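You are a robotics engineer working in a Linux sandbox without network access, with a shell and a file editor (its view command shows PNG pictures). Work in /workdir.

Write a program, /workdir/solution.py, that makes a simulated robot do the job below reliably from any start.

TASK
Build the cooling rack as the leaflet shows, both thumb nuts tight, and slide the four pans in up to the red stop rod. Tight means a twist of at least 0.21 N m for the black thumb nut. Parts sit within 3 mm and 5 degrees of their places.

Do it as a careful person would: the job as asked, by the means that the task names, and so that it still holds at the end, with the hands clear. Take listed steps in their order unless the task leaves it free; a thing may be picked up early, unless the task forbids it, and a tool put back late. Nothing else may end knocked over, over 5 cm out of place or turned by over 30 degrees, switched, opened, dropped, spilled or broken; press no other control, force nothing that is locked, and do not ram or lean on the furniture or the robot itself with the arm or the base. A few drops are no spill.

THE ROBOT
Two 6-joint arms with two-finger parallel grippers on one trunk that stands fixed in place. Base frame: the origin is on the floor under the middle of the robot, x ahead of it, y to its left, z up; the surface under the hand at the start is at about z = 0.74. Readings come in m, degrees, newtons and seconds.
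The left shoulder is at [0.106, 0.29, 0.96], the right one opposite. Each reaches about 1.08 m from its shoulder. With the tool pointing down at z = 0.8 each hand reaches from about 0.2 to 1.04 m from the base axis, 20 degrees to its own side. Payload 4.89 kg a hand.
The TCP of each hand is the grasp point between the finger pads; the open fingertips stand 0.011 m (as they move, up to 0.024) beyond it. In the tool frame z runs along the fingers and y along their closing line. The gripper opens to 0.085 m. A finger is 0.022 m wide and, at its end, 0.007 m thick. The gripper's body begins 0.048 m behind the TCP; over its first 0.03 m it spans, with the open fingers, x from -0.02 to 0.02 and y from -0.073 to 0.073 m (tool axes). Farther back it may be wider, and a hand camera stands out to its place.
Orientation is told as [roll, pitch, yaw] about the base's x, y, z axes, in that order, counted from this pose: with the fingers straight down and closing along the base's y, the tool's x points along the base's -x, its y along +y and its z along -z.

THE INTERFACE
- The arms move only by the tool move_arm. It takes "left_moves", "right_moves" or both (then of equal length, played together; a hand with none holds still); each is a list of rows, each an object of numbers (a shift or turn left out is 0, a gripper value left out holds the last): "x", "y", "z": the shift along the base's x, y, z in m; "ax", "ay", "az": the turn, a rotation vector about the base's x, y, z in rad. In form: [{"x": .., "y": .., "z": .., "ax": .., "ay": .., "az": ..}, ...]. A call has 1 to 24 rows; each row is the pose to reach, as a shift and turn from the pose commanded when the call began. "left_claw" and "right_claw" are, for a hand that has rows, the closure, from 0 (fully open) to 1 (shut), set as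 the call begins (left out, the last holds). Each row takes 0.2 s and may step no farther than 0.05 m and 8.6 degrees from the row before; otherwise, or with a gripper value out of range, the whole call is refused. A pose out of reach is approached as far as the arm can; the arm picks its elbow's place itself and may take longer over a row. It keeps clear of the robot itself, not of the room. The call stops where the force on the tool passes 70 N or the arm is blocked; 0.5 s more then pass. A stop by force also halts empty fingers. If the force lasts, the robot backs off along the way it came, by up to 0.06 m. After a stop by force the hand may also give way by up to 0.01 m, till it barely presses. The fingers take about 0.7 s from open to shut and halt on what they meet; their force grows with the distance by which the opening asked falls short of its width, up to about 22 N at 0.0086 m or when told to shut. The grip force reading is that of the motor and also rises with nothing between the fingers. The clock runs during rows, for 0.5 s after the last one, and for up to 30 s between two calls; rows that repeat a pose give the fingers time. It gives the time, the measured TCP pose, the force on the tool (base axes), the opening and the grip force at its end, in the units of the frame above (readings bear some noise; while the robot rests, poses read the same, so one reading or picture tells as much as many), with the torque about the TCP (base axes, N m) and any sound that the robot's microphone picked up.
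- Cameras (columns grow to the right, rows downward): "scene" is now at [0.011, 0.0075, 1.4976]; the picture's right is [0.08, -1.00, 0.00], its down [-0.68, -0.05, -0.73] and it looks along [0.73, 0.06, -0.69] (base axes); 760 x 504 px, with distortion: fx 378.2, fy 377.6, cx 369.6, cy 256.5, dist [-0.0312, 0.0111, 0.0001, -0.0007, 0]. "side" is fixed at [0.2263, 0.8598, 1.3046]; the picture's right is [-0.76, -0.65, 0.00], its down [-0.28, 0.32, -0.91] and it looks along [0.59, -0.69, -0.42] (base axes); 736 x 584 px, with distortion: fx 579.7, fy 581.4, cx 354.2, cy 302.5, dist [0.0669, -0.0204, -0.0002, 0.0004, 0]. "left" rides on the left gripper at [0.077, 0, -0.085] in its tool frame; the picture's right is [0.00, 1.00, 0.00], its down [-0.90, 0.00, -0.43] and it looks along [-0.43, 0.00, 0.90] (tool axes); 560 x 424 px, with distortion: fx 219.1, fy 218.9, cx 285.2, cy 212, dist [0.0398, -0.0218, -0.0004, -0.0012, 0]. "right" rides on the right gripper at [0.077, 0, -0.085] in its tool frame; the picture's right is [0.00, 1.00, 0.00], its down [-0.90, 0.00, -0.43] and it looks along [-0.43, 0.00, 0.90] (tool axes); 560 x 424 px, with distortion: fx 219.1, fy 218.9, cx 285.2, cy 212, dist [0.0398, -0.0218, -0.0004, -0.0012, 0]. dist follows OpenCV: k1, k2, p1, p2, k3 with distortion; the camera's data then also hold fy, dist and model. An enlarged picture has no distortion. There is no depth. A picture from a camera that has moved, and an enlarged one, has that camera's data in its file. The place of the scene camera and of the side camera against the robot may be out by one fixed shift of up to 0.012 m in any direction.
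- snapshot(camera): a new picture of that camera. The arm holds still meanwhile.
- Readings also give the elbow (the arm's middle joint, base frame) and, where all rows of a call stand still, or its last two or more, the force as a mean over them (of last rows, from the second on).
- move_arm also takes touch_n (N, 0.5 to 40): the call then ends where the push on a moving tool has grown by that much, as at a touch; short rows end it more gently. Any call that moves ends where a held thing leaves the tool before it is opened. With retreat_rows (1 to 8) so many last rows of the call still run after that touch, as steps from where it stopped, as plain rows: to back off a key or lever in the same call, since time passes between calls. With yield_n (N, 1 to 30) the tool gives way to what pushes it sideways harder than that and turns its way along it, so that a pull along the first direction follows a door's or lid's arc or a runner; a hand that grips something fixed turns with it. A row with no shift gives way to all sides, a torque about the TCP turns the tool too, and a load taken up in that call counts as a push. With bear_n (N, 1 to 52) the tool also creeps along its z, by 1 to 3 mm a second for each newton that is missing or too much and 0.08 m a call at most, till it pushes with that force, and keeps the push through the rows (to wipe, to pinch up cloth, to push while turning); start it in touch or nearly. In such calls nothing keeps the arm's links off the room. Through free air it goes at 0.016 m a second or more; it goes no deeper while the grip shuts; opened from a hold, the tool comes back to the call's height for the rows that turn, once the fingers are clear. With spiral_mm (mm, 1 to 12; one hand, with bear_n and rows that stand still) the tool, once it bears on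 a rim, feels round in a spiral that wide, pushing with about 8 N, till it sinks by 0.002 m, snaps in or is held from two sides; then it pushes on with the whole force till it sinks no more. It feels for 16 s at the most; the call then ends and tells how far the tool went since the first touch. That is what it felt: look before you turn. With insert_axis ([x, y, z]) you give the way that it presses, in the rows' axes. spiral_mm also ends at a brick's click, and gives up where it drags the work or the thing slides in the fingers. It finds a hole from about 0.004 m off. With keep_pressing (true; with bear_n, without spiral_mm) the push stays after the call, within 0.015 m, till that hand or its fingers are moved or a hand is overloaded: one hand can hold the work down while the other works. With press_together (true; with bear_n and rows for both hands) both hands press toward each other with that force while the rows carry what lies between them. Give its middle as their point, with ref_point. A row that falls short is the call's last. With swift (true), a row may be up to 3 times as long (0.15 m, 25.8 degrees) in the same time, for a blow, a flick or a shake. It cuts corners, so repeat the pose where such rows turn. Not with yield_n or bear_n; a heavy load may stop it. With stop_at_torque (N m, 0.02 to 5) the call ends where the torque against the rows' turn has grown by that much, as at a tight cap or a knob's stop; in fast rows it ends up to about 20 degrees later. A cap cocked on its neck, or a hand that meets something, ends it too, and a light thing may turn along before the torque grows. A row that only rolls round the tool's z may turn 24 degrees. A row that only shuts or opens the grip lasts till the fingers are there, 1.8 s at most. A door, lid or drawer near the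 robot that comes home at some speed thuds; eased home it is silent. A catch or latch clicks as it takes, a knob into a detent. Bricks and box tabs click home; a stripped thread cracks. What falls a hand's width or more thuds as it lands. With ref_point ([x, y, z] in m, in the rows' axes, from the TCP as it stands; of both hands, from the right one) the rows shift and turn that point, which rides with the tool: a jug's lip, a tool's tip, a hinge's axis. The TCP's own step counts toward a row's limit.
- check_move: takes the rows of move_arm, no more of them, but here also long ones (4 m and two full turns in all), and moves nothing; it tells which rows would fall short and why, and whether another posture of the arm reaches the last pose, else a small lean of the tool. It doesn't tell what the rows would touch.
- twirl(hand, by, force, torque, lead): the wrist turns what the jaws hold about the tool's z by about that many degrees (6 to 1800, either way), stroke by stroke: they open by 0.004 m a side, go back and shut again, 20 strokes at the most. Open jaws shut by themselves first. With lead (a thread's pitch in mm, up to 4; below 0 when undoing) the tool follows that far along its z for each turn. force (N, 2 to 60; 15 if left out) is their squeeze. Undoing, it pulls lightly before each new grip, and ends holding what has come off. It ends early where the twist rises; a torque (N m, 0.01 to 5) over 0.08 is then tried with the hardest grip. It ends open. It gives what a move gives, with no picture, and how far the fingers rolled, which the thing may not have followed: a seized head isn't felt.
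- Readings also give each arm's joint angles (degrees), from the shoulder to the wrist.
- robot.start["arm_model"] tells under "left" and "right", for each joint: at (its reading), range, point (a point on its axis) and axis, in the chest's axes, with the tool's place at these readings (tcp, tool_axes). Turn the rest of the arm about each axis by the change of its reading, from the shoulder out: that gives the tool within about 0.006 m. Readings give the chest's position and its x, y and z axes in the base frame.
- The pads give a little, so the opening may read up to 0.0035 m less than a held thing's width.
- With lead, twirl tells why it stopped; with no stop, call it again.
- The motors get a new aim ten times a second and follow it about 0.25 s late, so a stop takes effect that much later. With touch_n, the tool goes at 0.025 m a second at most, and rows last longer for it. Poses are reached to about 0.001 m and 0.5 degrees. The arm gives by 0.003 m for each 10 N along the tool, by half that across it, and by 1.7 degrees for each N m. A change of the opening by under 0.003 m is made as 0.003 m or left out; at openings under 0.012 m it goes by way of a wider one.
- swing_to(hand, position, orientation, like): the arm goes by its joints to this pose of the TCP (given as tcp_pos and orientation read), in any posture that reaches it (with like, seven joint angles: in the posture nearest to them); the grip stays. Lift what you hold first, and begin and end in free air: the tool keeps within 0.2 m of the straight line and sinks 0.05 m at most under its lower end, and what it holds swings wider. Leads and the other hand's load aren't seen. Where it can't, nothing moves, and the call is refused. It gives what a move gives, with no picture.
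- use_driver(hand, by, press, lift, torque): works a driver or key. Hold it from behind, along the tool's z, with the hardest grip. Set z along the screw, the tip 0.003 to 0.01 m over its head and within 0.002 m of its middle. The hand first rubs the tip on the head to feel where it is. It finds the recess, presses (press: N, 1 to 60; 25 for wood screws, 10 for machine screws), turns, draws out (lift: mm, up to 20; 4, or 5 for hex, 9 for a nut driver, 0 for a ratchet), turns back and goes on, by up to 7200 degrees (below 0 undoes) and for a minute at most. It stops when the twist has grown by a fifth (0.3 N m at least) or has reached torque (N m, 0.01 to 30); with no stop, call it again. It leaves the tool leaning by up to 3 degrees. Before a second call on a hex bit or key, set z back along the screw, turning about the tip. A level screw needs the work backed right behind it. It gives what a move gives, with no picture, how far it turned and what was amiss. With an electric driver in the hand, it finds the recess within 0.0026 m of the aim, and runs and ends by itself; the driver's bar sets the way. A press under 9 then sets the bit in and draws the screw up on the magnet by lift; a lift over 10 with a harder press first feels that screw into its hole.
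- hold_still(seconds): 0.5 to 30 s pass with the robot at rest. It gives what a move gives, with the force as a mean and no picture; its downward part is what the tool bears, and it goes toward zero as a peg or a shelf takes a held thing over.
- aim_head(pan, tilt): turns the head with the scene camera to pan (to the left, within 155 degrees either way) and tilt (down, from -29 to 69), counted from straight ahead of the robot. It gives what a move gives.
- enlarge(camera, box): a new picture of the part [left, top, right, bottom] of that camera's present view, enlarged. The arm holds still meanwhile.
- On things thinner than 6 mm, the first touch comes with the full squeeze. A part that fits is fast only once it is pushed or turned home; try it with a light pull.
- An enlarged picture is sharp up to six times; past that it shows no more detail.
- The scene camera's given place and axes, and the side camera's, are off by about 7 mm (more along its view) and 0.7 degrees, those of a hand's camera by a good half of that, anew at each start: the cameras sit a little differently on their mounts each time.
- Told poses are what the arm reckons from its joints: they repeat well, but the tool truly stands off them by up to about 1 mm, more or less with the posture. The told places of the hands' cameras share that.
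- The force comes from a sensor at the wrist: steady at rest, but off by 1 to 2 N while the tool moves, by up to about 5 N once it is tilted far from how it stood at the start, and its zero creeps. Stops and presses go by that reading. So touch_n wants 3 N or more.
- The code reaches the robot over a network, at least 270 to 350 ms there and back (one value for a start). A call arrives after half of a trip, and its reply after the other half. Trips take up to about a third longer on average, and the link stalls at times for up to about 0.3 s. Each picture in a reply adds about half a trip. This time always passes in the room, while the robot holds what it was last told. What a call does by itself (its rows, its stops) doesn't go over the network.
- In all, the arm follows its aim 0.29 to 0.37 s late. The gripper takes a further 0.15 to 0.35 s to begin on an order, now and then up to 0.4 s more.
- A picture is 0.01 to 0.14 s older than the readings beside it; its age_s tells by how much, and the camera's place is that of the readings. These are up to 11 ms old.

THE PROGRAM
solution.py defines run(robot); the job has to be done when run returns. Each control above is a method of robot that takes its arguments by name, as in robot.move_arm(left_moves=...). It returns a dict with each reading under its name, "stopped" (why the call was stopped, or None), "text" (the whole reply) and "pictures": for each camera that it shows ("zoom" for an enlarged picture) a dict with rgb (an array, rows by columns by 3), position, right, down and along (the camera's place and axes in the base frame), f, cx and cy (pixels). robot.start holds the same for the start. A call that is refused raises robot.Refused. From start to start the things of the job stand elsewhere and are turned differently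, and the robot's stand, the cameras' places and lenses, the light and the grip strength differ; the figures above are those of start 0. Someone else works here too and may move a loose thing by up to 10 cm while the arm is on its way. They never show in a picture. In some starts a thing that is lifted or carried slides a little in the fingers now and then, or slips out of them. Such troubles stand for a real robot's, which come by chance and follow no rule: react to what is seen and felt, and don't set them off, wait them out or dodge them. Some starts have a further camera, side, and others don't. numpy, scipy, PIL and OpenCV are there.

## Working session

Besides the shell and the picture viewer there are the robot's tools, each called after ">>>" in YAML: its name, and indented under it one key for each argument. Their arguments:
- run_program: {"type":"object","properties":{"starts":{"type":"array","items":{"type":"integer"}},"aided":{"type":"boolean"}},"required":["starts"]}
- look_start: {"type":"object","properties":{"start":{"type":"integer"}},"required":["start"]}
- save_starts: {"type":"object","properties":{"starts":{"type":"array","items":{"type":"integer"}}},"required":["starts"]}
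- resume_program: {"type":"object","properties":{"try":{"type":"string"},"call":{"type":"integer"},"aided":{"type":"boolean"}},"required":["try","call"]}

Start 0 reads:
t: 0.0
left_tcp_pos: [0.6259, 0.4791, 1.0643]
left_orientation: [0.0, 0.0, 0.0]
left_force: [0.0, 0.0, 0.0]
left_moment: [0.0, 0.0, 0.0]
left_width: 0.0851
left_finger_force: 0.0
left_joint angles: [-19.6, 9.2, 0.0, 91.6, 100.7, 90.0, -19.5]
left_elbow: [0.126, 0.436, 1.3799]
right_tcp_pos: [0.5929, -0.1569, 1.0389]
right_orientation: [0.0, 0.1, 0.0]
right_force: [0.0, 0.0, 0.0]
right_moment: [0.0, 0.0, 0.0]
right_width: 0.0851
right_finger_force: 0.0
right_joint angles: [13.2, 13.4, 0.0, 90.3, 103.5, 90.0, 13.3]
right_elbow: [0.1538, -0.3911, 1.3731]
chest position: [-0.0001, 0.0001, 0.9601]
chest axes: [[1.0, 0.0, 0.0], [0.0, 1.0, 0.0], [0.0, 0.0, 1.0]]
head pan, tilt: [4.4, 43.3]
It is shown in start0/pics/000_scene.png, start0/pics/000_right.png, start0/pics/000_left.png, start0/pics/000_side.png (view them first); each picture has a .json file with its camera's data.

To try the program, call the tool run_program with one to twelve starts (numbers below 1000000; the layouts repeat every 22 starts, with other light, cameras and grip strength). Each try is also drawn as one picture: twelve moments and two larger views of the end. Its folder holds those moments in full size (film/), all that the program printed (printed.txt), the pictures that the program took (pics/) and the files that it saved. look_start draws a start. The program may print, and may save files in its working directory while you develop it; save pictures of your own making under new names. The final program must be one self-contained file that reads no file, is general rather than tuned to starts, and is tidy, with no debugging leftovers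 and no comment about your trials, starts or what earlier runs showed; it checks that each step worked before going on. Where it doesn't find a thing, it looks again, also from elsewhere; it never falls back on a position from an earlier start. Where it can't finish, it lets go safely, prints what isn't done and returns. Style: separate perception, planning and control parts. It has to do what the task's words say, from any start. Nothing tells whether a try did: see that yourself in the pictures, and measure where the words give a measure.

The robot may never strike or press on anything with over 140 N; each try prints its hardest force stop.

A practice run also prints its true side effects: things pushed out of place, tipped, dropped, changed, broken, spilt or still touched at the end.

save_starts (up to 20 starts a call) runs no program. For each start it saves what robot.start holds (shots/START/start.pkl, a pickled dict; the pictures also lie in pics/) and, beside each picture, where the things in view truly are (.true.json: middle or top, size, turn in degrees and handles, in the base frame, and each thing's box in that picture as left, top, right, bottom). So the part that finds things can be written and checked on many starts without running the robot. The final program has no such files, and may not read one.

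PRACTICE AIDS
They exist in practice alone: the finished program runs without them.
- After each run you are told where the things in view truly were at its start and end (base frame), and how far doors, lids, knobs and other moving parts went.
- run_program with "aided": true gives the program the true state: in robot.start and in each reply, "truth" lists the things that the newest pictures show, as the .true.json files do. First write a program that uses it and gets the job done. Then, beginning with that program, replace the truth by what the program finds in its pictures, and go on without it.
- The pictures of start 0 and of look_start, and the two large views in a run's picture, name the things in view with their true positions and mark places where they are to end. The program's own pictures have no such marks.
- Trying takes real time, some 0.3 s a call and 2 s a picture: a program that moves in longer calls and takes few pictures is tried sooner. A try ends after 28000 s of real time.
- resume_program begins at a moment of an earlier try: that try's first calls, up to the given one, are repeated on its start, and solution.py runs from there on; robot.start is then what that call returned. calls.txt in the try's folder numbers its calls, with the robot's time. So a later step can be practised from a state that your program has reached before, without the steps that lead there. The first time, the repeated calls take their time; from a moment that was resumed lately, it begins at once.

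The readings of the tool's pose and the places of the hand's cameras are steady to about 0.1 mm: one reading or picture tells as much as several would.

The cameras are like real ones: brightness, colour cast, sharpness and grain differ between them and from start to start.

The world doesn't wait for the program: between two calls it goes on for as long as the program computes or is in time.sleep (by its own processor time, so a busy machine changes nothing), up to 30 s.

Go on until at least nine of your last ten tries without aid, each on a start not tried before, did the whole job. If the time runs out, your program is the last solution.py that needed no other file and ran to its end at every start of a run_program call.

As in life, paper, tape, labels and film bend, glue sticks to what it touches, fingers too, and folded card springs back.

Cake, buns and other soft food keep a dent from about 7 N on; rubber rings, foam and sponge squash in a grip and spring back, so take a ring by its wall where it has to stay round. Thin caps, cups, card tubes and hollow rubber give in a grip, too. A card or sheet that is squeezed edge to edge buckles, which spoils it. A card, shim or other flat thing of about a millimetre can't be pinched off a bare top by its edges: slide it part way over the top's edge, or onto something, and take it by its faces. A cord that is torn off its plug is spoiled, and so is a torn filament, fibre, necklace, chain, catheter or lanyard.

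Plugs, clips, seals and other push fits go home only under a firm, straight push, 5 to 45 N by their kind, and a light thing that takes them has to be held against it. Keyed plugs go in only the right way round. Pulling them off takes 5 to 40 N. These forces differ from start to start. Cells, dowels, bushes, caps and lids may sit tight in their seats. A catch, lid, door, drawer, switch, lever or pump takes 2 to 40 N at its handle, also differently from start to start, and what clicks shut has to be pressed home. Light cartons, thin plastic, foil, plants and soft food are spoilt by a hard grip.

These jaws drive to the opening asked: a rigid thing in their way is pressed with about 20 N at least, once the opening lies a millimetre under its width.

```bash
cd /workdir; ls -laR . | head -60; for f in start0/pics/*.json; do echo $f; cat $f; echo; done; nproc; free -g; python3 -c "import cv2, scipy, numpy; print(cv2.__version__, scipy.__version__, numpy.__version__)"
```

```text
.:
total 16
drwxr-xr-x  4 agent agent 4096 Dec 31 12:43 .
drwxr-xr-x 22 root  root  4096 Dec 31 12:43 ..
drwxr-xr-x  2 agent agent 4096 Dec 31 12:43 pics
drwxr-xr-x  3 agent agent 4096 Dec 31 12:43 start0

./pics:
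total 8
drwxr-xr-x 2 agent agent 4096 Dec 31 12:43 .
drwxr-xr-x 4 agent agent 4096 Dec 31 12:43 ..

./start0:
total 12
drwxr-xr-x 3 agent agent 4096 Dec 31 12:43 .
drwxr-xr-x 4 agent agent 4096 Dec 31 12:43 ..
drwxr-xr-x 2 agent agent 4096 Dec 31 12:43 pics

./start0/pics:
total 1744
drwxr-xr-x 2 agent agent   4096 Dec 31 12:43 .
drwxr-xr-x 3 agent agent   4096 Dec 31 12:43 ..
-rw-r--r-- 1 agent agent    274 Jan  1  1970 000_left.json
-rw-r--r-- 1 agent agent 362050 Jan  1  1970 000_left.png
-rw-r--r-- 1 agent agent    276 Jan  1  1970 000_right.json
-rw-r--r-- 1 agent agent 287507 Jan  1  1970 000_right.png
-rw-r--r-- 1 agent agent    274 Jan  1  1970 000_scene.json
-rw-r--r-- 1 agent agent 479819 Jan  1  1970 000_scene.png
-rw-r--r-- 1 agent agent    278 Jan  1  1970 000_side.json
-rw-r--r-- 1 agent agent 622146 Jan  1  1970 000_side.png
start0/pics/000_left.json
{"position": [0.5495, 0.4787, 1.1487], "right": [0.0007, 1.0, 0.0015], "down": [0.9031, -0.0013, 0.4293], "along": [0.4293, 0.001, -0.9031], "f": 219.1, "cx": 285.2, "cy": 212.0, "fy": 218.9, "dist": [0.0398, -0.0218, -0.0004, -0.0012, 0], "model": "radial", "age_s": 0.051}
start0/pics/000_right.json
{"position": [0.5159, -0.1565, 1.1239], "right": [0.0012, 1.0, 0.0011], "down": [0.9035, -0.0016, 0.4285], "along": [0.4285, 0.0004, -0.9035], "f": 219.1, "cx": 285.2, "cy": 212.0, "fy": 218.9, "dist": [0.0398, -0.0218, -0.0004, -0.0012, 0], "model": "radial", "age_s": 0.028}
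start0/pics/000_scene.json
{"position": [0.011, 0.0075, 1.4976], "right": [0.0771, -0.997, 0.0], "down": [-0.6839, -0.0529, -0.7276], "along": [0.7255, 0.0561, -0.686], "f": 378.2, "cx": 369.6, "cy": 256.5, "fy": 377.6, "dist": [-0.0312, 0.0111, 0.0001, -0.0007, 0], "model": "radial", "age_s": 0.035}
start0/pics/000_side.json
{"position": [0.2263, 0.8598, 1.3046], "right": [-0.7604, -0.6494, 0.0], "down": [-0.2751, 0.3221, -0.9059], "along": [0.5883, -0.6888, -0.4236], "f": 579.7, "cx": 354.2, "cy": 302.5, "fy": 581.4, "dist": [0.0669, -0.0204, -0.0002, 0.0004, 0], "model": "radial", "age_s": 0.056}
2
               total        used        free      shared  buff/cache   available
Mem:               3           0           3           0           0           3
Swap:              0           0           0
4.12.0 1.16.1 2.3.5
```

View /workdir/start0/pics/000_scene.png

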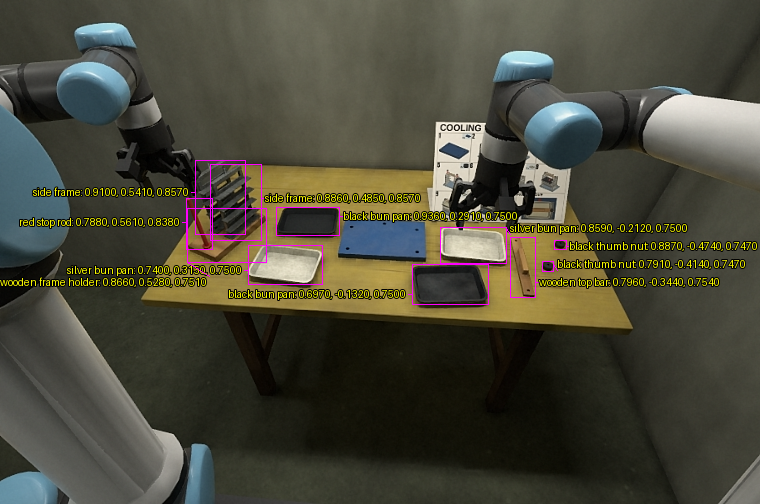

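View /workdir/start0/pics/000_side.png

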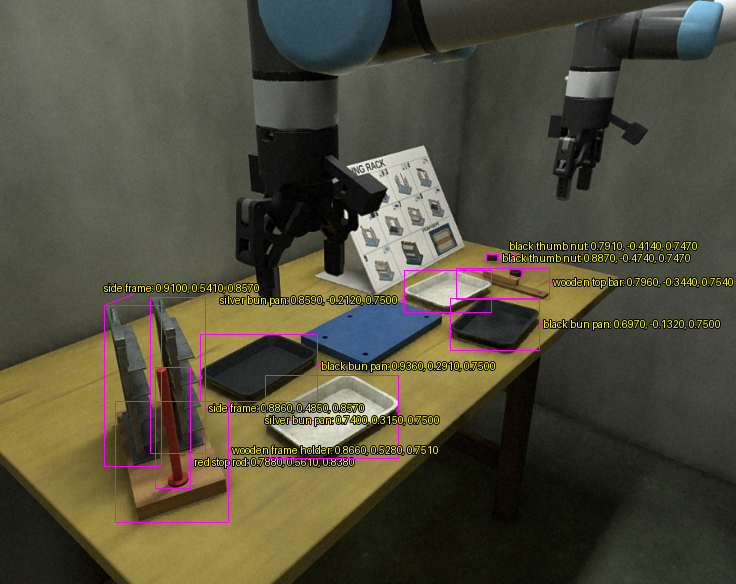

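View /workdir/start0/pics/000_left.png

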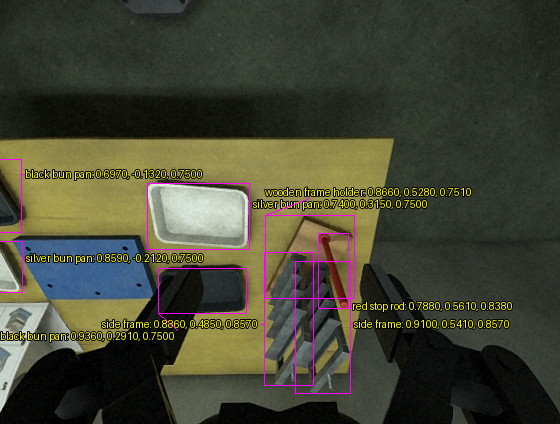

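View /workdir/start0/pics/000_right.png

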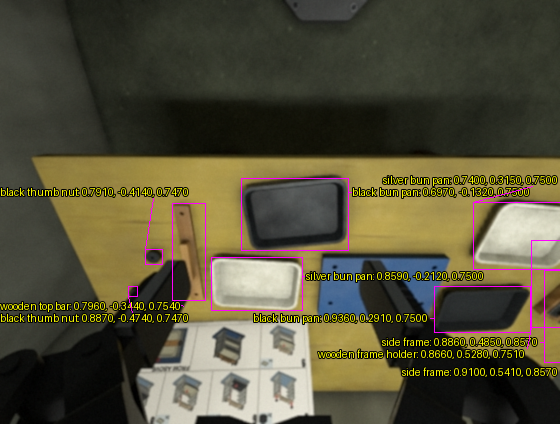

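>>> save_starts:
  starts: [0,1,2,3,4,5,6,7,8,9,10,11]

```text
shots/0: start.pkl, pics/000_scene.true.json, pics/000_right.true.json, pics/000_left.true.json, pics/000_side.true.json
shots/1: start.pkl, pics/000_scene.true.json, pics/000_right.true.json, pics/000_left.true.json, pics/000_side.true.json
shots/2: start.pkl, pics/000_scene.true.json, pics/000_right.true.json, pics/000_left.true.json, pics/000_side.true.json
shots/3: start.pkl, pics/000_scene.true.json, pics/000_right.true.json, pics/000_left.true.json, pics/000_side.true.json
shots/4: start.pkl, pics/000_scene.true.json, pics/000_right.true.json, pics/000_left.true.json, pics/000_side.true.json
shots/5: start.pkl, pics/000_scene.true.json, pics/000_right.true.json, pics/000_left.true.json, pics/000_side.true.json
shots/6: start.pkl, pics/000_scene.true.json, pics/000_right.true.json, pics/000_left.true.json, pics/000_side.true.json
shots/7: start.pkl, pics/000_scene.true.json, pics/000_right.true.json, pics/000_left.true.json, pics/000_side.true.json
shots/8: start.pkl, pics/000_scene.true.json, pics/000_right.true.json, pics/000_left.true.json, pics/000_side.true.json
shots/9: start.pkl, pics/000_scene.true.json, pics/000_right.true.json, pics/000_left.true.json, pics/000_side.true.json
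shots/10: start.pkl, pics/000_scene.true.json, pics/000_right.true.json, pics/000_left.true.json, pics/000_side.true.json
shots/11: start.pkl, pics/000_scene.true.json, pics/000_right.true.json, pics/000_left.true.json, pics/000_side.true.json
```

```bash
cd /workdir; ls -R shots | head -40; cat shots/0/pics/*scene*.true.json
```

```text
shots:
0
1
10
11
2
3
4
5
6
7
8
9

shots/0:
pics
start.pkl

shots/0/pics:
000_left.json
000_left.png
000_left.true.json
000_right.json
000_right.png
000_right.true.json
000_scene.json
000_scene.png
000_scene.true.json
000_side.json
000_side.png
000_side.true.json

shots/1:
pics
start.pkl

shots/1/pics:
000_left.json
000_left.png
000_left.true.json
{"time_s": 0.0, "things": [{"name": "side frame", "centre": [0.91, 0.541, 0.857], "size": [0.036, 0.13, 0.22], "yaw": -113.0, "tilt": 0, "foot_top_z": [0.747, 0.967], "box": [195, 160, 245, 234]}, {"name": "side frame", "centre": [0.886, 0.485, 0.857], "size": [0.036, 0.13, 0.22], "yaw": -113.0, "tilt": 0, "foot_top_z": [0.747, 0.967], "box": [210, 164, 261, 240]}, {"name": "red stop rod", "centre": [0.788, 0.561, 0.838], "size": [0.026, 0.026, 0.183], "yaw": -23.0, "tilt": 0, "foot_top_z": [0.747, 0.93], "box": [186, 198, 212, 249]}, {"name": "wooden top bar", "centre": [0.796, -0.344, 0.754], "size": [0.232, 0.028, 0.028], "yaw": -2.0, "tilt": 0, "foot_top_z": [0.74, 0.768], "box": [510, 237, 535, 297]}, {"name": "black bun pan", "centre": [0.697, -0.132, 0.75], "size": [0.184, 0.13, 0.02], "yaw": -84.0, "tilt": 0, "foot_top_z": [0.74, 0.76], "box": [412, 264, 488, 304]}, {"name": "silver bun pan", "centre": [0.859, -0.212, 0.75], "size": [0.184, 0.13, 0.02], "yaw": -94.0, "tilt": 0, "foot_top_z": [0.74, 0.76], "box": [440, 227, 506, 263]}, {"name": "black bun pan", "centre": [0.936, 0.291,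 0.75], "size": [0.184, 0.13, 0.02], "yaw": -87.0, "tilt": 0, "foot_top_z": [0.74, 0.76], "box": [276, 207, 339, 235]}, {"name": "silver bun pan", "centre": [0.74, 0.315, 0.75], "size": [0.184, 0.13, 0.02], "yaw": -95.0, "tilt": 0, "foot_top_z": [0.74, 0.76], "box": [248, 245, 322, 284]}, {"name": "black thumb nut", "centre": [0.887, -0.474, 0.747], "size": [0.028, 0.028, 0.014], "yaw": 11.0, "tilt": 0, "foot_top_z": [0.74, 0.754], "box": [554, 240, 566, 249]}, {"name": "black thumb nut", "centre": [0.791, -0.414, 0.747], "size": [0.028, 0.028, 0.014], "yaw": 110.0, "tilt": 0, "foot_top_z": [0.74, 0.754], "box": [542, 261, 553, 271]}, {"name": "wooden frame holder", "centre": [0.866, 0.528, 0.751], "size": [0.11, 0.22, 0.022], "yaw": -113.0, "tilt": 0, "foot_top_z": [0.74, 0.762], "box": [187, 208, 266, 262]}]}
```

>>> save_starts:
  starts: [12,13,14,15,16,17,18,19,20,21]

```text
shots/12: start.pkl, pics/000_scene.true.json, pics/000_right.true.json, pics/000_left.true.json, pics/000_side.true.json
shots/13: start.pkl, pics/000_scene.true.json, pics/000_right.true.json, pics/000_left.true.json, pics/000_side.true.json
shots/14: start.pkl, pics/000_scene.true.json, pics/000_right.true.json, pics/000_left.true.json, pics/000_side.true.json
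shots/15: start.pkl, pics/000_scene.true.json, pics/000_right.true.json, pics/000_left.true.json, pics/000_side.true.json
shots/16: start.pkl, pics/000_scene.true.json, pics/000_right.true.json, pics/000_left.true.json, pics/000_side.true.json
shots/17: start.pkl, pics/000_scene.true.json, pics/000_right.true.json, pics/000_left.true.json, pics/000_side.true.json
shots/18: start.pkl, pics/000_scene.true.json, pics/000_right.true.json, pics/000_left.true.json, pics/000_side.true.json
shots/19: start.pkl, pics/000_scene.true.json, pics/000_right.true.json, pics/000_left.true.json, pics/000_side.true.json
shots/20: start.pkl, pics/000_scene.true.json, pics/000_right.true.json, pics/000_left.true.json, pics/000_side.true.json
shots/21: start.pkl, pics/000_scene.true.json, pics/000_right.true.json, pics/000_left.true.json, pics/000_side.true.json
```

```bash
cd /workdir; python3 -c "
import pickle, numpy as np, json
d=pickle.load(open('shots/0/start.pkl','rb'))
for k,v in d.items():
    if k=='pictures':
        for c,p in v.items(): print(c,{kk:(vv.shape if kk=='rgb' else vv) for kk,vv in p.items()})
    else: print(k,v)
"
python3 -c "
from PIL import Image
for n,(a,b) in enumerate([(0,6),(6,12)]):
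    W=Image.new('RGB',(760*2,504*3))
    for i in range(a,b):
        im=Image.open(f'shots/{i}/pics/000_scene.png'); print(im.size)
        W.paste(im,(((i-a)%2)*760,((i-a)//2)*504))
    W.save(f'pics/sheet{n}.png')
"
```

```text
stopped None
text t: 0.0
left_tcp_pos: [0.6259, 0.4791, 1.0643]
left_orientation: [0.0, 0.0, 0.0]
left_force: [0.0, 0.0, 0.0]
left_moment: [0.0, 0.0, 0.0]
left_width: 0.0851
left_finger_force: 0.0
left_joint angles: [-19.6, 9.2, 0.0, 91.6, 100.7, 90.0, -19.5]
left_elbow: [0.126, 0.436, 1.3799]
right_tcp_pos: [0.5929, -0.1569, 1.0389]
right_orientation: [0.0, 0.1, 0.0]
right_force: [0.0, 0.0, 0.0]
right_moment: [0.0, 0.0, 0.0]
right_width: 0.0851
right_finger_force: 0.0
right_joint angles: [13.2, 13.4, 0.0, 90.3, 103.5, 90.0, 13.3]
right_elbow: [0.1538, -0.3911, 1.3731]
chest position: [-0.0001, 0.0001, 0.9601]
chest axes: [[1.0, 0.0, 0.0], [0.0, 1.0, 0.0], [0.0, 0.0, 1.0]]
head pan, tilt: [4.4, 43.3]
t 0.0
left_tcp_pos [0.6259, 0.4791, 1.0643]
left_orientation [0.0, 0.0, 0.0]
left_force [0.0, 0.0, 0.0]
left_moment [0.0, 0.0, 0.0]
left_width 0.0851
left_finger_force 0.0
left_joint angles [-19.6, 9.2, 0.0, 91.6, 100.7, 90.0, -19.5]
left_elbow [0.126, 0.436, 1.3799]
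right_tcp_pos [0.5929, -0.1569, 1.0389]
right_orientation [0.0, 0.1, 0.0]
right_force [0.0, 0.0, 0.0]
right_moment [0.0, 0.0, 0.0]
right_width 0.0851
right_finger_force 0.0
right_joint angles [13.2, 13.4, 0.0, 90.3, 103.5, 90.0, 13.3]
right_elbow [0.1538, -0.3911, 1.3731]
chest position [-0.0001, 0.0001, 0.9601]
chest axes [[1.0, 0.0, 0.0], [0.0, 1.0, 0.0], [0.0, 0.0, 1.0]]
head pan, tilt [4.4, 43.3]
scene {'position': array([0.011 , 0.0075, 1.4976]), 'right': array([ 0.0771, -0.997 ,  0.    ]), 'down': array([-0.6839, -0.0529, -0.7276]), 'along': array([ 0.7255,  0.0561, -0.686 ]), 'f': 378.2, 'cx': 369.6, 'cy': 256.5, 'fy': 377.6, 'dist': array([-0.0312,  0.0111,  0.0001, -0.0007,  0.    ]), 'model': 'radial', 'age_s': 0.035, 'rgb': (504, 760, 3)}
right {'position': array([ 0.5159, -0.1565,  1.1239]), 'right': array([0.0012, 1.    , 0.0011]), 'down': array([ 0.9035, -0.0016,  0.4285]), 'along': array([ 4.285e-01,  4.000e-04, -9.035e-01]), 'f': 219.1, 'cx': 285.2, 'cy': 212.0, 'fy': 218.9, 'dist': array([ 0.0398, -0.0218, -0.0004, -0.0012,  0.    ]), 'model': 'radial', 'age_s': 0.028, 'rgb': (424, 560, 3)}
left {'position': array([0.5495, 0.4787, 1.1487]), 'right': array([7.0e-04, 1.0e+00, 1.5e-03]), 'down': array([ 0.9031, -0.0013,  0.4293]), 'along': array([ 0.4293,  0.001 , -0.9031]), 'f': 219.1, 'cx': 285.2, 'cy': 212.0, 'fy': 218.9, 'dist': array([ 0.0398, -0.0218, -0.0004, -0.0012,  0.    ]), 'model': 'radial', 'age_s': 0.051, 'rgb': (424, 560, 3)}
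side {'position': array([0.2263, 0.8598, 1.3046]), 'right': array([-0.7604, -0.6494,  0.    ]), 'down': array([-0.2751,  0.3221, -0.9059]), 'along': array([ 0.5883, -0.6888, -0.4236]), 'f': 579.7, 'cx': 354.2, 'cy': 302.5, 'fy': 581.4, 'dist': array([ 0.0669, -0.0204, -0.0002,  0.0004,  0.    ]), 'model': 'radial', 'age_s': 0.056, 'rgb': (584, 736, 3)}
arm_model {'left': {'at': [-19.56, 9.2, 0.0, 91.55, 100.73, 90.01, -19.55], 'range': [[-170.0, 170.0], [-95.0, 112.0], [0.0, 0.0], [2.0, 164.0], [-66.0, 273.0], [-170.0, 170.0], [-175.0, 175.0]], 'point': [[0.06, 0.42, 0.0], [0.1062, 0.29, 0.0], [0.1062, 0.29, 0.0], [0.1264, 0.4362, 0.4195], [0.4893, 0.5651, 0.3464], [0.5318, 0.4454, 0.3464], [0.626, 0.4789, 0.2464]], 'axis': [[0.0, 0.0, -1.0], [-0.3348, 0.9423, 0.0], [0.0, 0.0, 0.0], [-0.3348, 0.9423, 0.0], [0.3348, -0.9423, 0.0], [0.9423, 0.3348, -0.0003], [0.0004, 0.0, 1.0]], 'slides': [False, False, False, False, False, False, False], 'tcp': [0.6259, 0.4789, 0.1043], 'tool_axes': [[-1.0, -0.0002, 0.0004], [-0.0002, 1.0, 0.0], [-0.0004, 0.0, -1.0]]}, 'right': {'at': [13.24, 13.37, 0.0, 90.25, 103.54, 90.02, 13.27], 'range': [[-170.0, 170.0], [-95.0, 112.0], [0.0, 0.0], [2.0, 164.0], [-66.0, 273.0], [-170.0, 170.0], [-175.0, 175.0]], 'point': [[0.06, -0.42, 0.0], [0.0284, -0.2857, 0.0], [0.0284, -0.2857, 0.0], [0.1541, -0.3907, 0.4135], [0.5249, -0.3034, 0.3211], [0.4958, -0.1798, 0.3211], [0.593, -0.1569, 0.2209]], 'axis': [[0.0, 0.0, 1.0], [-0.2291, 0.9734, 0.0], [0.0, 0.0, 0.0], [-0.2291, 0.9734, 0.0], [0.2291, -0.9734, 0.0], [-0.9734, -0.2291, 0.0015], [-0.0014, -0.0006, -1.0]], 'slides': [False, False, False, False, False, False, False], 'tcp': [0.5928, -0.157, 0.0789], 'tool_axes': [[-1.0, 0.0005, 0.0014], [0.0005, 1.0, -0.0006], [-0.0014, -0.0006, -1.0]]}}
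(760, 504)
(760, 504)
(760, 504)
(760, 504)
(760, 504)
(760, 504)
(760, 504)
(760, 504)
(760, 504)
(760, 504)
(760, 504)
(760, 504)
```

View /workdir/pics/sheet0.png

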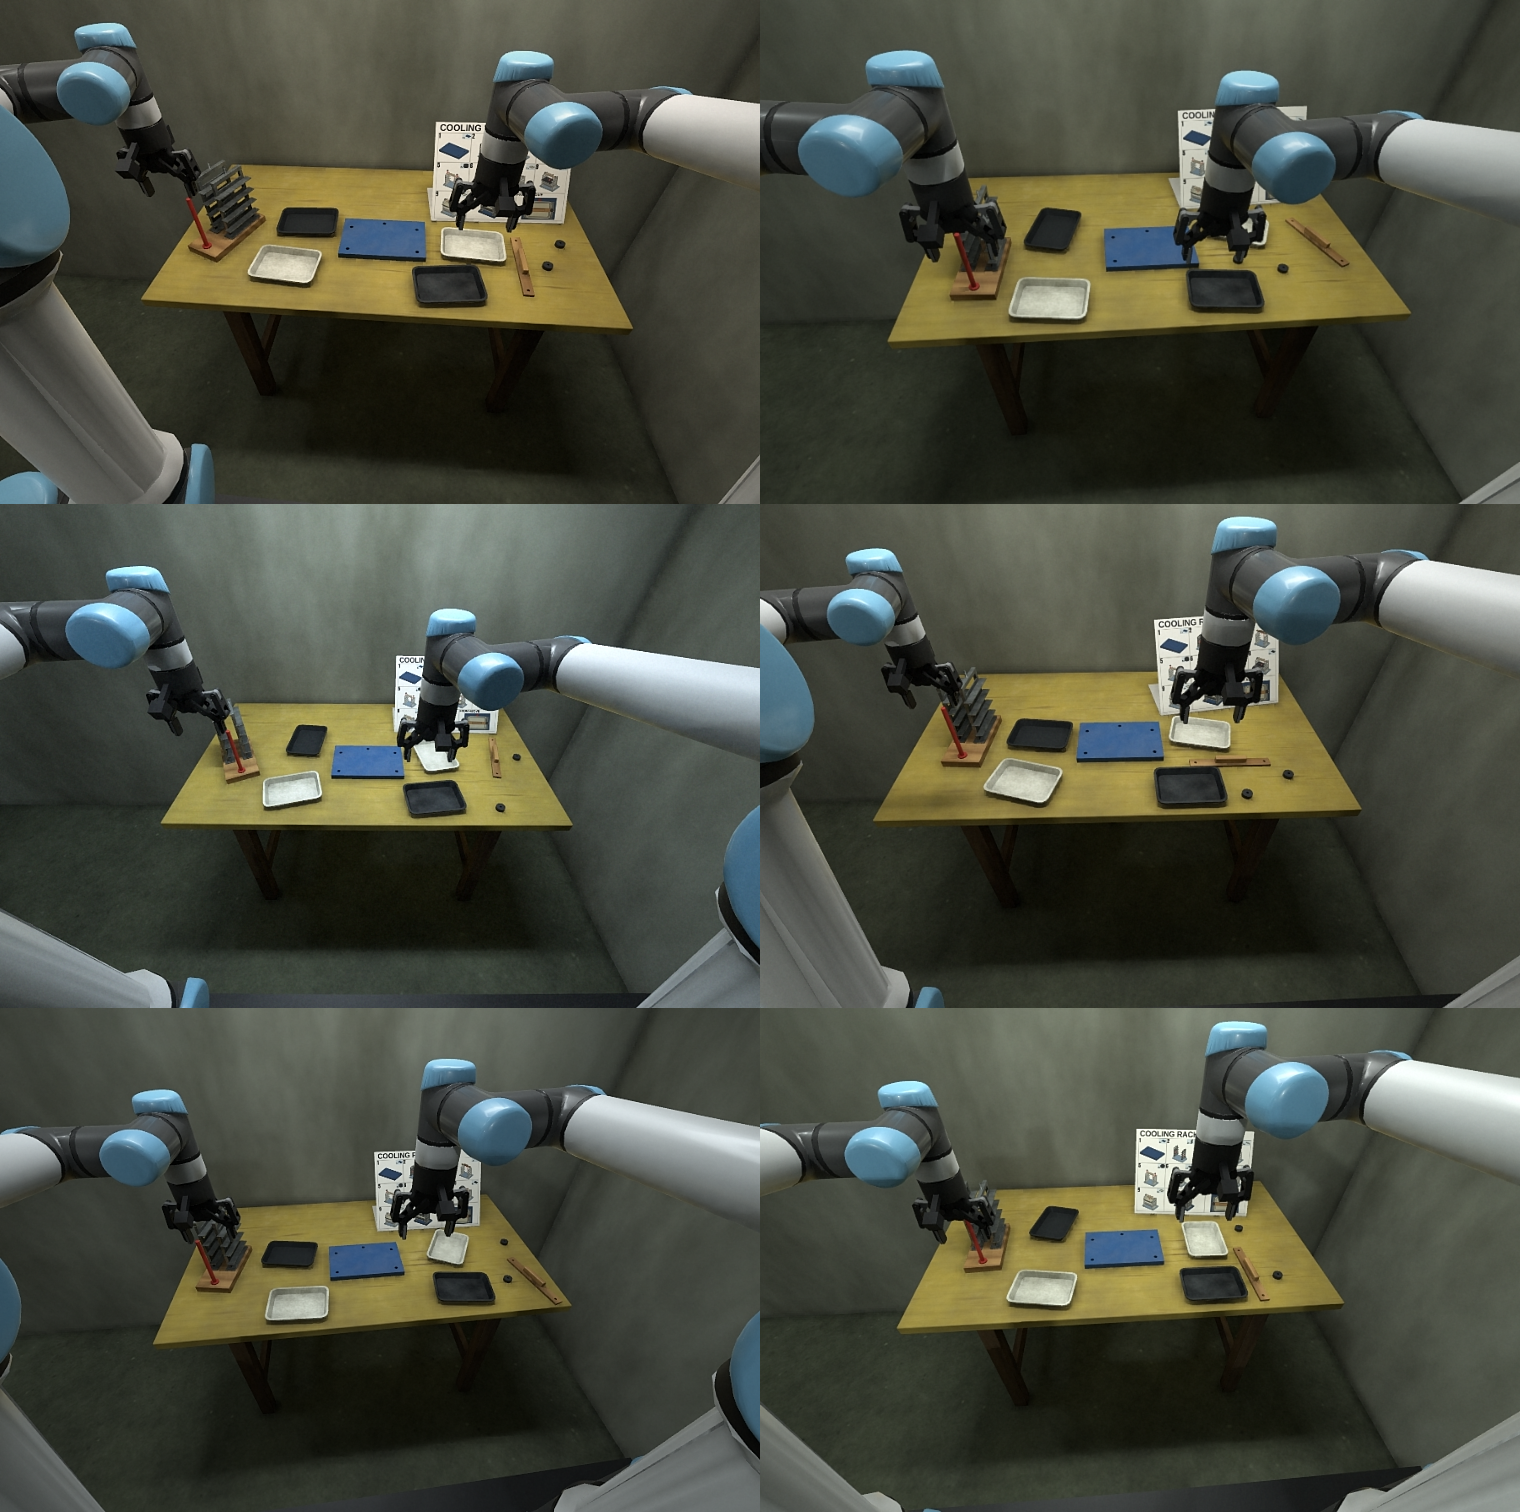

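```bash
cd /workdir; python3 -c "
import json,glob,pickle
for i in range(22):
    th={}
    for f in glob.glob(f'shots/{i}/pics/*.true.json'):
        for t in json.load(open(f))['things']:
            th[(t['name'],tuple(t['centre']))]=t
    d=pickle.load(open(f'shots/{i}/start.pkl','rb'))
    print(i,d['left_tcp_pos'],d['right_tcp_pos'],d['chest position'],d['head pan, tilt'],[round(p['f']) for p in d['pictures'].values()])
    ab={'side frame':'F','red stop rod':'R','wooden top bar':'B','black bun pan':'Pb','silver bun pan':'Ps','black thumb nut':'N','wooden frame holder':'H'}
    print('   ',' '.join('%s(%.2f,%.2f,%.0f)'%(ab.get(k[0],k[0]),t['centre'][0],t['centre'][1],t['yaw']) for k,t in sorted(th.items())))
    if i in(0,1,2,3): print('   ',{k[0]:(t['size'],t['foot_top_z']) for k,t in th.items()})
"
```

```text
0 [0.6259, 0.4791, 1.0643] [0.5929, -0.1569, 1.0389] [-0.0001, 0.0001, 0.9601] [4.4, 43.3] [378, 219, 219, 580]
    Pb(0.70,-0.13,-84) Pb(0.94,0.29,-87) N(0.79,-0.41,110) N(0.89,-0.47,11) R(0.79,0.56,-23) F(0.89,0.48,-113) F(0.91,0.54,-113) Ps(0.74,0.32,-95) Ps(0.86,-0.21,-94) H(0.87,0.53,-113) B(0.80,-0.34,-2)
    {'side frame': ([0.036, 0.13, 0.22], [0.747, 0.967]), 'red stop rod': ([0.026, 0.026, 0.183], [0.747, 0.93]), 'wooden top bar': ([0.232, 0.028, 0.028], [0.74, 0.768]), 'black bun pan': ([0.184, 0.13, 0.02], [0.74, 0.76]), 'silver bun pan': ([0.184, 0.13, 0.02], [0.74, 0.76]), 'black thumb nut': ([0.028, 0.028, 0.014], [0.74, 0.754]), 'wooden frame holder': ([0.11, 0.22, 0.022], [0.74, 0.762])}
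1 [0.5202, 0.2085, 1.0582] [0.5204, -0.2086, 1.0305] [-0.0001, -0.0001, 0.9599] [-3.7, 41.6] [409, 219, 219, 643]
    Pb(0.69,-0.32,-95) Pb(0.97,0.12,-14) N(0.76,-0.50,162) N(0.81,-0.39,84) R(0.73,0.30,-2) F(0.85,0.27,-92) F(0.85,0.33,-92) Ps(0.69,0.11,-96) Ps(0.94,-0.42,-115) H(0.82,0.30,-92) B(0.88,-0.64,21)
    {'side frame': ([0.036, 0.13, 0.22], [0.747, 0.967]), 'red stop rod': ([0.026, 0.026, 0.183], [0.747, 0.93]), 'wooden top bar': ([0.232, 0.028, 0.028], [0.74, 0.768]), 'black bun pan': ([0.184, 0.13, 0.02], [0.74, 0.76]), 'silver bun pan': ([0.184, 0.13, 0.02], [0.74, 0.76]), 'black thumb nut': ([0.028, 0.028, 0.014], [0.74, 0.754]), 'wooden frame holder': ([0.11, 0.22, 0.022], [0.74, 0.762])}
2 [0.5584, 0.3583, 1.11] [0.5436, -0.1368, 1.0527] [0.0, -0.0, 0.9599] [0.6, 41.0] [313, 219, 219, 579]
    Pb(0.69,-0.21,97) Pb(1.00,0.24,175) N(0.66,-0.42,-179) N(0.90,-0.56,148) R(0.81,0.43,25) F(0.90,0.51,-65) F(0.93,0.46,-65) Ps(0.73,0.25,-76) Ps(0.91,-0.25,-168) B(0.91,-0.47,-12)
    {'side frame': ([0.036, 0.13, 0.22], [0.747, 0.967]), 'red stop rod': ([0.026, 0.026, 0.183], [0.747, 0.93]), 'wooden top bar': ([0.232, 0.028, 0.028], [0.74, 0.768]), 'black bun pan': ([0.184, 0.13, 0.02], [0.74, 0.76]), 'silver bun pan': ([0.184, 0.13, 0.02], [0.74, 0.76]), 'black thumb nut': ([0.028, 0.028, 0.014], [0.74, 0.754])}
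3 [0.6976, 0.4073, 1.0205] [0.536, -0.1618, 1.0926] [0.0, -0.0001, 0.9601] [-1.8, 44.4] [374, 219, 219, 593]
    Pb(0.68,-0.18,-90) Pb(0.91,0.24,-97) N(0.65,-0.33,126) N(0.72,-0.47,75) R(0.81,0.45,-4) F(0.92,0.41,-94) F(0.93,0.47,-94) Ps(0.71,0.26,-107) Ps(0.90,-0.25,-103) H(0.89,0.45,-94) B(0.77,-0.32,90)
    {'side frame': ([0.036, 0.13, 0.22], [0.747, 0.967]), 'red stop rod': ([0.026, 0.026, 0.183], [0.747, 0.93]), 'wooden top bar': ([0.232, 0.028, 0.028], [0.74, 0.768]), 'black bun pan': ([0.184, 0.13, 0.02], [0.74, 0.76]), 'silver bun pan': ([0.184, 0.13, 0.02], [0.74, 0.76]), 'black thumb nut': ([0.028, 0.028, 0.014], [0.74, 0.754]), 'wooden frame holder': ([0.11, 0.22, 0.022], [0.74, 0.762])}
4 [0.6376, 0.2765, 1.0584] [0.5283, -0.188, 1.1144] [-0.0002, 0.0, 0.9602] [-7.0, 41.9] [324, 219, 219, 634]
    Pb(0.70,-0.40,-97) Pb(0.93,0.16,-100) N(0.72,-0.56,63) N(0.92,-0.64,135) R(0.80,0.39,-10) F(0.92,0.34,-100) F(0.93,0.40,-100) Ps(0.69,0.12,-93) Ps(0.91,-0.41,-27) H(0.89,0.38,-100) B(0.72,-0.65,-165)
5 [0.6014, 0.3009, 1.031] [0.528, -0.188, 1.1154] [0.0, 0.0002, 0.9601] [-3.8, 43.3] [342, 219, 219, 551]
    Pb(0.69,-0.30,-90) Pb(1.02,0.18,163) N(0.71,-0.52,-26) N(0.95,-0.47,-159) R(0.82,0.39,3) F(0.94,0.43,-87) F(0.95,0.37,-87) Ps(0.70,0.19,-99) Ps(0.90,-0.33,-2) H(0.91,0.40,-87) B(0.73,-0.44,-177)
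6 [0.6379, 0.386, 1.0144] [0.5355, -0.1662, 1.0167] [0.0001, -0.0002, 0.96] [-5.3, 38.2] [393, 219, 219, 794]
    Pb(0.71,-0.20,88) Pb(0.94,0.34,176) N(0.69,-0.45,-49) N(0.86,-0.44,170) R(0.76,0.49,-3) F(0.88,0.46,-93) F(0.88,0.52,-93) Ps(0.70,0.30,-96) Ps(0.88,-0.19,-88) H(0.84,0.49,-93) B(0.80,-0.36,-176)
7 [0.6443, 0.3628, 1.1172] [0.5259, -0.1936, 1.0526] [-0.0002, -0.0001, 0.9599] [4.0, 37.1] [327, 219, 219, 570]
    Pb(0.70,-0.25,-94) Pb(1.01,0.21,-18) N(0.74,-0.54,80) N(0.94,-0.55,123) R(0.73,0.39,3) F(0.85,0.43,-87) F(0.86,0.37,-87) Ps(0.69,0.15,-78) Ps(0.92,-0.30,-82) H(0.82,0.40,-87) B(0.88,-0.46,-173)
8 [0.6366, 0.2643, 1.096] [0.643, -0.1946, 1.0873] [-0.0001, -0.0002, 0.96] [-5.6, 43.3] [359, 219, 219, 794]
    Pb(0.71,-0.29,-93) Pb(0.91,0.20,-88) N(0.74,-0.57,19) N(0.91,-0.46,-71) blue rack base(0.87,-0.05,-90) R(0.71,0.37,0) F(0.83,0.40,-90) F(0.83,0.34,-90) Ps(0.70,0.20,-89) Ps(0.87,-0.30,-83) H(0.80,0.37,-90) B(0.73,-0.46,171)
9 [0.5353, 0.1666, 1.0981] [0.6496, -0.2914, 1.0878] [-0.0, -0.0001, 0.9599] [-7.6, 43.3] [330, 219, 219, 556]
    Pb(0.73,-0.29,-91) Pb(0.98,0.17,-7) N(0.85,-0.55,-120) N(0.93,-0.50,-3) R(0.78,0.38,-19) F(0.89,0.31,-109) F(0.91,0.37,-109) Ps(0.75,0.12,-88) Ps(0.92,-0.34,-11) B(0.78,-0.62,-176)
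10 [0.5948, 0.2465, 1.0984] [0.5567, -0.2082, 1.0439] [-0.0001, -0.0001, 0.9599] [-3.9, 43.4] [330, 219, 219, 566]
    Pb(0.70,-0.27,-90) Pb(0.96,0.20,-94) N(0.67,-0.48,-118) N(0.86,-0.53,-61) R(0.79,0.43,-18) F(0.89,0.36,-108) F(0.91,0.42,-108) Ps(0.77,0.19,177) Ps(0.89,-0.29,167) B(0.87,-0.45,-10)
11 [0.68, 0.3578, 1.0243] [0.5864, -0.2311, 1.028] [-0.0001, 0.0001, 0.9601] [4.9, 42.3] [341, 219, 219, 592]
    Pb(0.69,-0.19,87) Pb(0.95,0.28,-59) N(0.86,-0.44,-179) N(0.89,-0.50,-24) R(0.79,0.46,13) F(0.90,0.52,-77) F(0.91,0.46,-77) Ps(0.74,0.29,-88) Ps(0.90,-0.24,-87) H(0.87,0.48,-77) B(0.82,-0.39,-5)
12 [0.5852, 0.2439, 1.0235] [0.5876, -0.213, 1.0298] [0.0, -0.0, 0.9602] [-10.6, 45.3] [362, 219, 219, 789]
    Pb(0.69,-0.40,178) Pb(0.88,0.17,0) N(0.76,-0.27,-57) N(0.80,-0.54,156) blue rack base(0.87,-0.10,-90) R(0.76,0.32,8) F(0.87,0.36,-82) F(0.88,0.30,-82) Ps(0.69,0.11,85) Ps(0.93,-0.36,-127) H(0.84,0.33,-82) B(0.66,-0.61,102)
13 [0.6241, 0.3546, 1.066] [0.5195, -0.2103, 1.0412] [-0.0002, -0.0002, 0.9601] [-5.7, 41.9] [420, 219, 219, 794]
    Pb(0.68,-0.25,-85) Pb(0.93,0.20,-84) N(0.77,-0.56,92) N(0.84,-0.54,-1) R(0.68,0.40,1) F(0.80,0.43,-89) F(0.80,0.38,-89) Ps(0.69,0.11,-76) Ps(0.89,-0.29,-91) H(0.76,0.41,-89) B(0.74,-0.43,8)
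14 [0.5982, 0.3287, 1.0425] [0.6676, -0.2645, 1.0787] [-0.0002, 0.0001, 0.9599] [-0.6, 43.0] [420, 219, 219, 566]
    Pb(0.71,-0.29,-87) Pb(0.92,0.23,1) N(0.73,-0.50,-70) N(0.97,-0.52,178) blue rack base(0.87,-0.05,-90) R(0.79,0.39,16) F(0.90,0.45,-74) F(0.92,0.39,-74) Ps(0.68,0.11,-98) Ps(0.92,-0.28,-172) H(0.88,0.41,-74) B(0.92,-0.46,-171)
15 [0.3849, 0.6184, 1.0742] [0.6856, -0.3562, 1.0704] [-0.0001, -0.0002, 0.9601] [-4.4, 43.4] [350, 219, 219, 638]
    Pb(0.69,-0.25,105) Pb(0.89,0.15,-83) N(0.77,-0.47,124) N(0.78,-0.61,-172) blue rack base(0.87,-0.10,-90) R(0.81,0.34,-6) F(0.92,0.30,-96) F(0.93,0.36,-96) Ps(0.71,0.14,-86) Ps(0.90,-0.35,-104) B(0.86,-0.54,3)
16 [0.6152, 0.2235, 1.0329] [0.6495, -0.43, 1.0105] [0.0001, 0.0001, 0.9601] [-5.3, 41.0] [344, 219, 219, 569]
    Pb(0.76,-0.40,-95) Pb(0.98,0.10,-94) N(0.79,-0.72,39) N(0.89,-0.60,42) R(0.73,0.27,31) F(0.82,0.36,-59) F(0.85,0.31,-59) Ps(0.75,0.09,-94) Ps(0.97,-0.42,-89) H(0.80,0.32,-59) B(0.79,-0.54,1)
17 [0.6042, 0.2297, 1.0939] [0.5354, -0.1666, 1.0398] [0.0, 0.0001, 0.9597] [-4.2, 44.1] [331, 219, 219, 794]
    Pb(0.69,-0.29,-101) Pb(0.96,0.17,-1) N(0.64,-0.53,78) N(0.84,-0.61,81) blue rack base(0.87,-0.10,-90) R(0.70,0.40,-17) F(0.80,0.33,-107) F(0.82,0.39,-107) Ps(0.69,0.17,-87) Ps(0.89,-0.34,172) H(0.78,0.37,-107) B(0.79,-0.51,21)
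18 [0.5476, 0.3107, 1.0274] [0.6188, -0.1948, 1.0804] [0.0, -0.0002, 0.96] [3.2, 42.7] [414, 219, 219, 612]
    Pb(0.69,-0.03,-88) Pb(1.01,0.29,-33) N(0.79,-0.53,73) N(0.86,-0.41,-122) R(0.76,0.54,-16) F(0.87,0.48,-106) F(0.89,0.54,-106) Ps(0.69,0.28,-96) Ps(0.91,-0.21,95) B(0.71,-0.25,-143)
19 [0.6339, 0.4811, 1.0867] [0.6406, -0.1066, 1.0212] [-0.0, 0.0002, 0.9601] [-0.9, 43.1] [392, 219, 219, 794]
    Pb(0.70,-0.24,-91) Pb(0.94,0.27,83) N(0.81,-0.22,-176) N(0.95,-0.39,37) blue rack base(0.87,0.00,-90) R(0.64,0.45,-1) F(0.76,0.42,-91) F(0.76,0.48,-91) Ps(0.67,0.17,91) Ps(0.94,-0.20,0) H(0.73,0.45,-91) B(0.72,-0.46,34)
20 [0.5774, 0.2787, 1.1174] [0.5759, -0.1721, 1.0169] [-0.0001, 0.0, 0.9599] [-1.9, 42.9] [377, 219, 219, 794]
    Pb(0.69,-0.20,-90) Pb(0.90,0.20,169) N(0.80,-0.57,-112) N(0.80,-0.63,24) blue rack base(0.87,-0.05,-90) R(0.77,0.47,-30) F(0.86,0.38,-120) F(0.89,0.43,-120) Ps(0.69,0.17,-98) Ps(0.93,-0.30,-92) B(0.79,-0.46,172)
21 [0.5982, 0.3302, 1.0425] [0.538, -0.1569, 1.0197] [-0.0001, 0.0, 0.96] [-1.6, 42.9] [386, 219, 219, 788]
    Pb(0.73,-0.30,9) Pb(0.97,0.19,-10) N(0.83,-0.59,-163) N(0.92,-0.60,25) blue rack base(0.87,-0.05,-90) R(0.81,0.43,-1) F(0.93,0.40,-91) F(0.93,0.46,-91) Ps(0.69,0.10,-94) Ps(0.94,-0.34,101) H(0.90,0.43,-91) B(0.90,-0.51,-177)
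```

```bash
cd /workdir; grep -ho '{"name": "blue rack base[^}]*}' shots/*/pics/*.true.json | head -20; cat > solution.py <<'EOF'
import numpy as np
from PIL import Image
def proj(p,X):
    d=np.array(X)-p['position']; z=d@p['along']
    return np.array([p['cx']+p['f']*(d@p['right'])/z, p['cy']+p['f']*(d@p['down'])/z])
def run(robot):
    s=robot.start
    L=np.array(s['left_tcp_pos']);R=np.array(s['right_tcp_pos'])
    dl=np.array([0.35,0.7,1.05])-L; dr=np.array([0.35,-0.7,1.05])-R
    n=16
    r=robot.move_arm(left_moves=[dict(zip('xyz',map(float,dl*(i+1)/n))) for i in range(n)],right_moves=[dict(zip('xyz',map(float,dr*(i+1)/n))) for i in range(n)])
    print(r['text']); print(r.keys(), r['pictures'].keys())
    r=robot.snapshot(camera='scene'); p=r['pictures']['scene']
    print(r['text']); print(r.get('truth'))
    for box in [(420,110,580,230),(430,125,505,175),(500,125,575,175),(430,155,505,205),(500,155,575,205),(430,178,505,228),(500,178,575,228),(170,150,290,270),(330,200,435,275),(495,225,580,300),(240,235,330,295)]:
        r=robot.enlarge(camera='scene',box=list(box))
        print(r['text'],{k:(v.shape if k=='rgb' else v) for k,v in r['pictures']['zoom'].items()})
    for box in [(60,280,260,530),(90,285,210,390),(100,400,240,525),(460,240,560,310)]:
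        r=robot.enlarge(camera='side',box=list(box))
EOF
```

```text
{"name": "blue rack base", "centre": [0.87, -0.1, 0.75], "size": [0.25, 0.164, 0.02], "yaw": -90.0, "tilt": 0, "foot_top_z": [0.74, 0.76], "box": [36, 259, 189, 325]}
{"name": "blue rack base", "centre": [0.87, -0.1, 0.75], "size": [0.25, 0.164, 0.02], "yaw": -90.0, "tilt": 0, "foot_top_z": [0.74, 0.76], "box": [278, 255, 401, 319]}
{"name": "blue rack base", "centre": [0.87, -0.1, 0.75], "size": [0.25, 0.164, 0.02], "yaw": -90.0, "tilt": 0, "foot_top_z": [0.74, 0.76], "box": [302, 207, 389, 255]}
{"name": "blue rack base", "centre": [0.87, -0.1, 0.75], "size": [0.25, 0.164, 0.02], "yaw": -90.0, "tilt": 0, "foot_top_z": [0.74, 0.76], "box": [271, 306, 429, 375]}
{"name": "blue rack base", "centre": [0.87, -0.05, 0.75], "size": [0.25, 0.164, 0.02], "yaw": -90.0, "tilt": 0, "foot_top_z": [0.74, 0.76], "box": [35, 244, 168, 308]}
{"name": "blue rack base", "centre": [0.87, -0.05, 0.75], "size": [0.25, 0.164, 0.02], "yaw": -90.0, "tilt": 0, "foot_top_z": [0.74, 0.76], "box": [324, 209, 460, 278]}
{"name": "blue rack base", "centre": [0.87, -0.05, 0.75], "size": [0.25, 0.164, 0.02], "yaw": -90.0, "tilt": 0, "foot_top_z": [0.74, 0.76], "box": [339, 221, 437, 266]}
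{"name": "blue rack base", "centre": [0.87, -0.05, 0.75], "size": [0.25, 0.164, 0.02], "yaw": -90.0, "tilt": 0, "foot_top_z": [0.74, 0.76], "box": [297, 334, 444, 394]}
{"name": "blue rack base", "centre": [0.87, -0.1, 0.75], "size": [0.25, 0.164, 0.02], "yaw": -90.0, "tilt": 0, "foot_top_z": [0.74, 0.76], "box": [-29, 306, 76, 355]}
{"name": "blue rack base", "centre": [0.87, -0.1, 0.75], "size": [0.25, 0.164, 0.02], "yaw": -90.0, "tilt": 0, "foot_top_z": [0.74, 0.76], "box": [341, 206, 482, 276]}
{"name": "blue rack base", "centre": [0.87, -0.1, 0.75], "size": [0.25, 0.164, 0.02], "yaw": -90.0, "tilt": 0, "foot_top_z": [0.74, 0.76], "box": [337, 219, 419, 260]}
{"name": "blue rack base", "centre": [0.87, -0.1, 0.75], "size": [0.25, 0.164, 0.02], "yaw": -90.0, "tilt": 0, "foot_top_z": [0.74, 0.76], "box": [271, 319, 425, 375]}
{"name": "blue rack base", "centre": [0.87, -0.1, 0.75], "size": [0.25, 0.164, 0.02], "yaw": -90.0, "tilt": 0, "foot_top_z": [0.74, 0.76], "box": [75, 233, 200, 293]}
{"name": "blue rack base", "centre": [0.87, -0.1, 0.75], "size": [0.25, 0.164, 0.02], "yaw": -90.0, "tilt": 0, "foot_top_z": [0.74, 0.76], "box": [257, 273, 370, 332]}
{"name": "blue rack base", "centre": [0.87, -0.1, 0.75], "size": [0.25, 0.164, 0.02], "yaw": -90.0, "tilt": 0, "foot_top_z": [0.74, 0.76], "box": [346, 218, 422, 255]}
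{"name": "blue rack base", "centre": [0.87, -0.1, 0.75], "size": [0.25, 0.164, 0.02], "yaw": -90.0, "tilt": 0, "foot_top_z": [0.74, 0.76], "box": [267, 315, 416, 376]}
{"name": "blue rack base", "centre": [0.87, 0.0, 0.75], "size": [0.25, 0.164, 0.02], "yaw": -90.0, "tilt": 0, "foot_top_z": [0.74, 0.76], "box": [2, 221, 144, 284]}
{"name": "blue rack base", "centre": [0.87, 0.0, 0.75], "size": [0.25, 0.164, 0.02], "yaw": -90.0, "tilt": 0, "foot_top_z": [0.74, 0.76], "box": [274, 237, 410, 306]}
{"name": "blue rack base", "centre": [0.87, 0.0, 0.75], "size": [0.25, 0.164, 0.02], "yaw": -90.0, "tilt": 0, "foot_top_z": [0.74, 0.76], "box": [320, 217, 412, 260]}
{"name": "blue rack base", "centre": [0.87, 0.0, 0.75], "size": [0.25, 0.164, 0.02], "yaw": -90.0, "tilt": 0, "foot_top_z": [0.74, 0.76], "box": [250, 334, 391, 393]}
```

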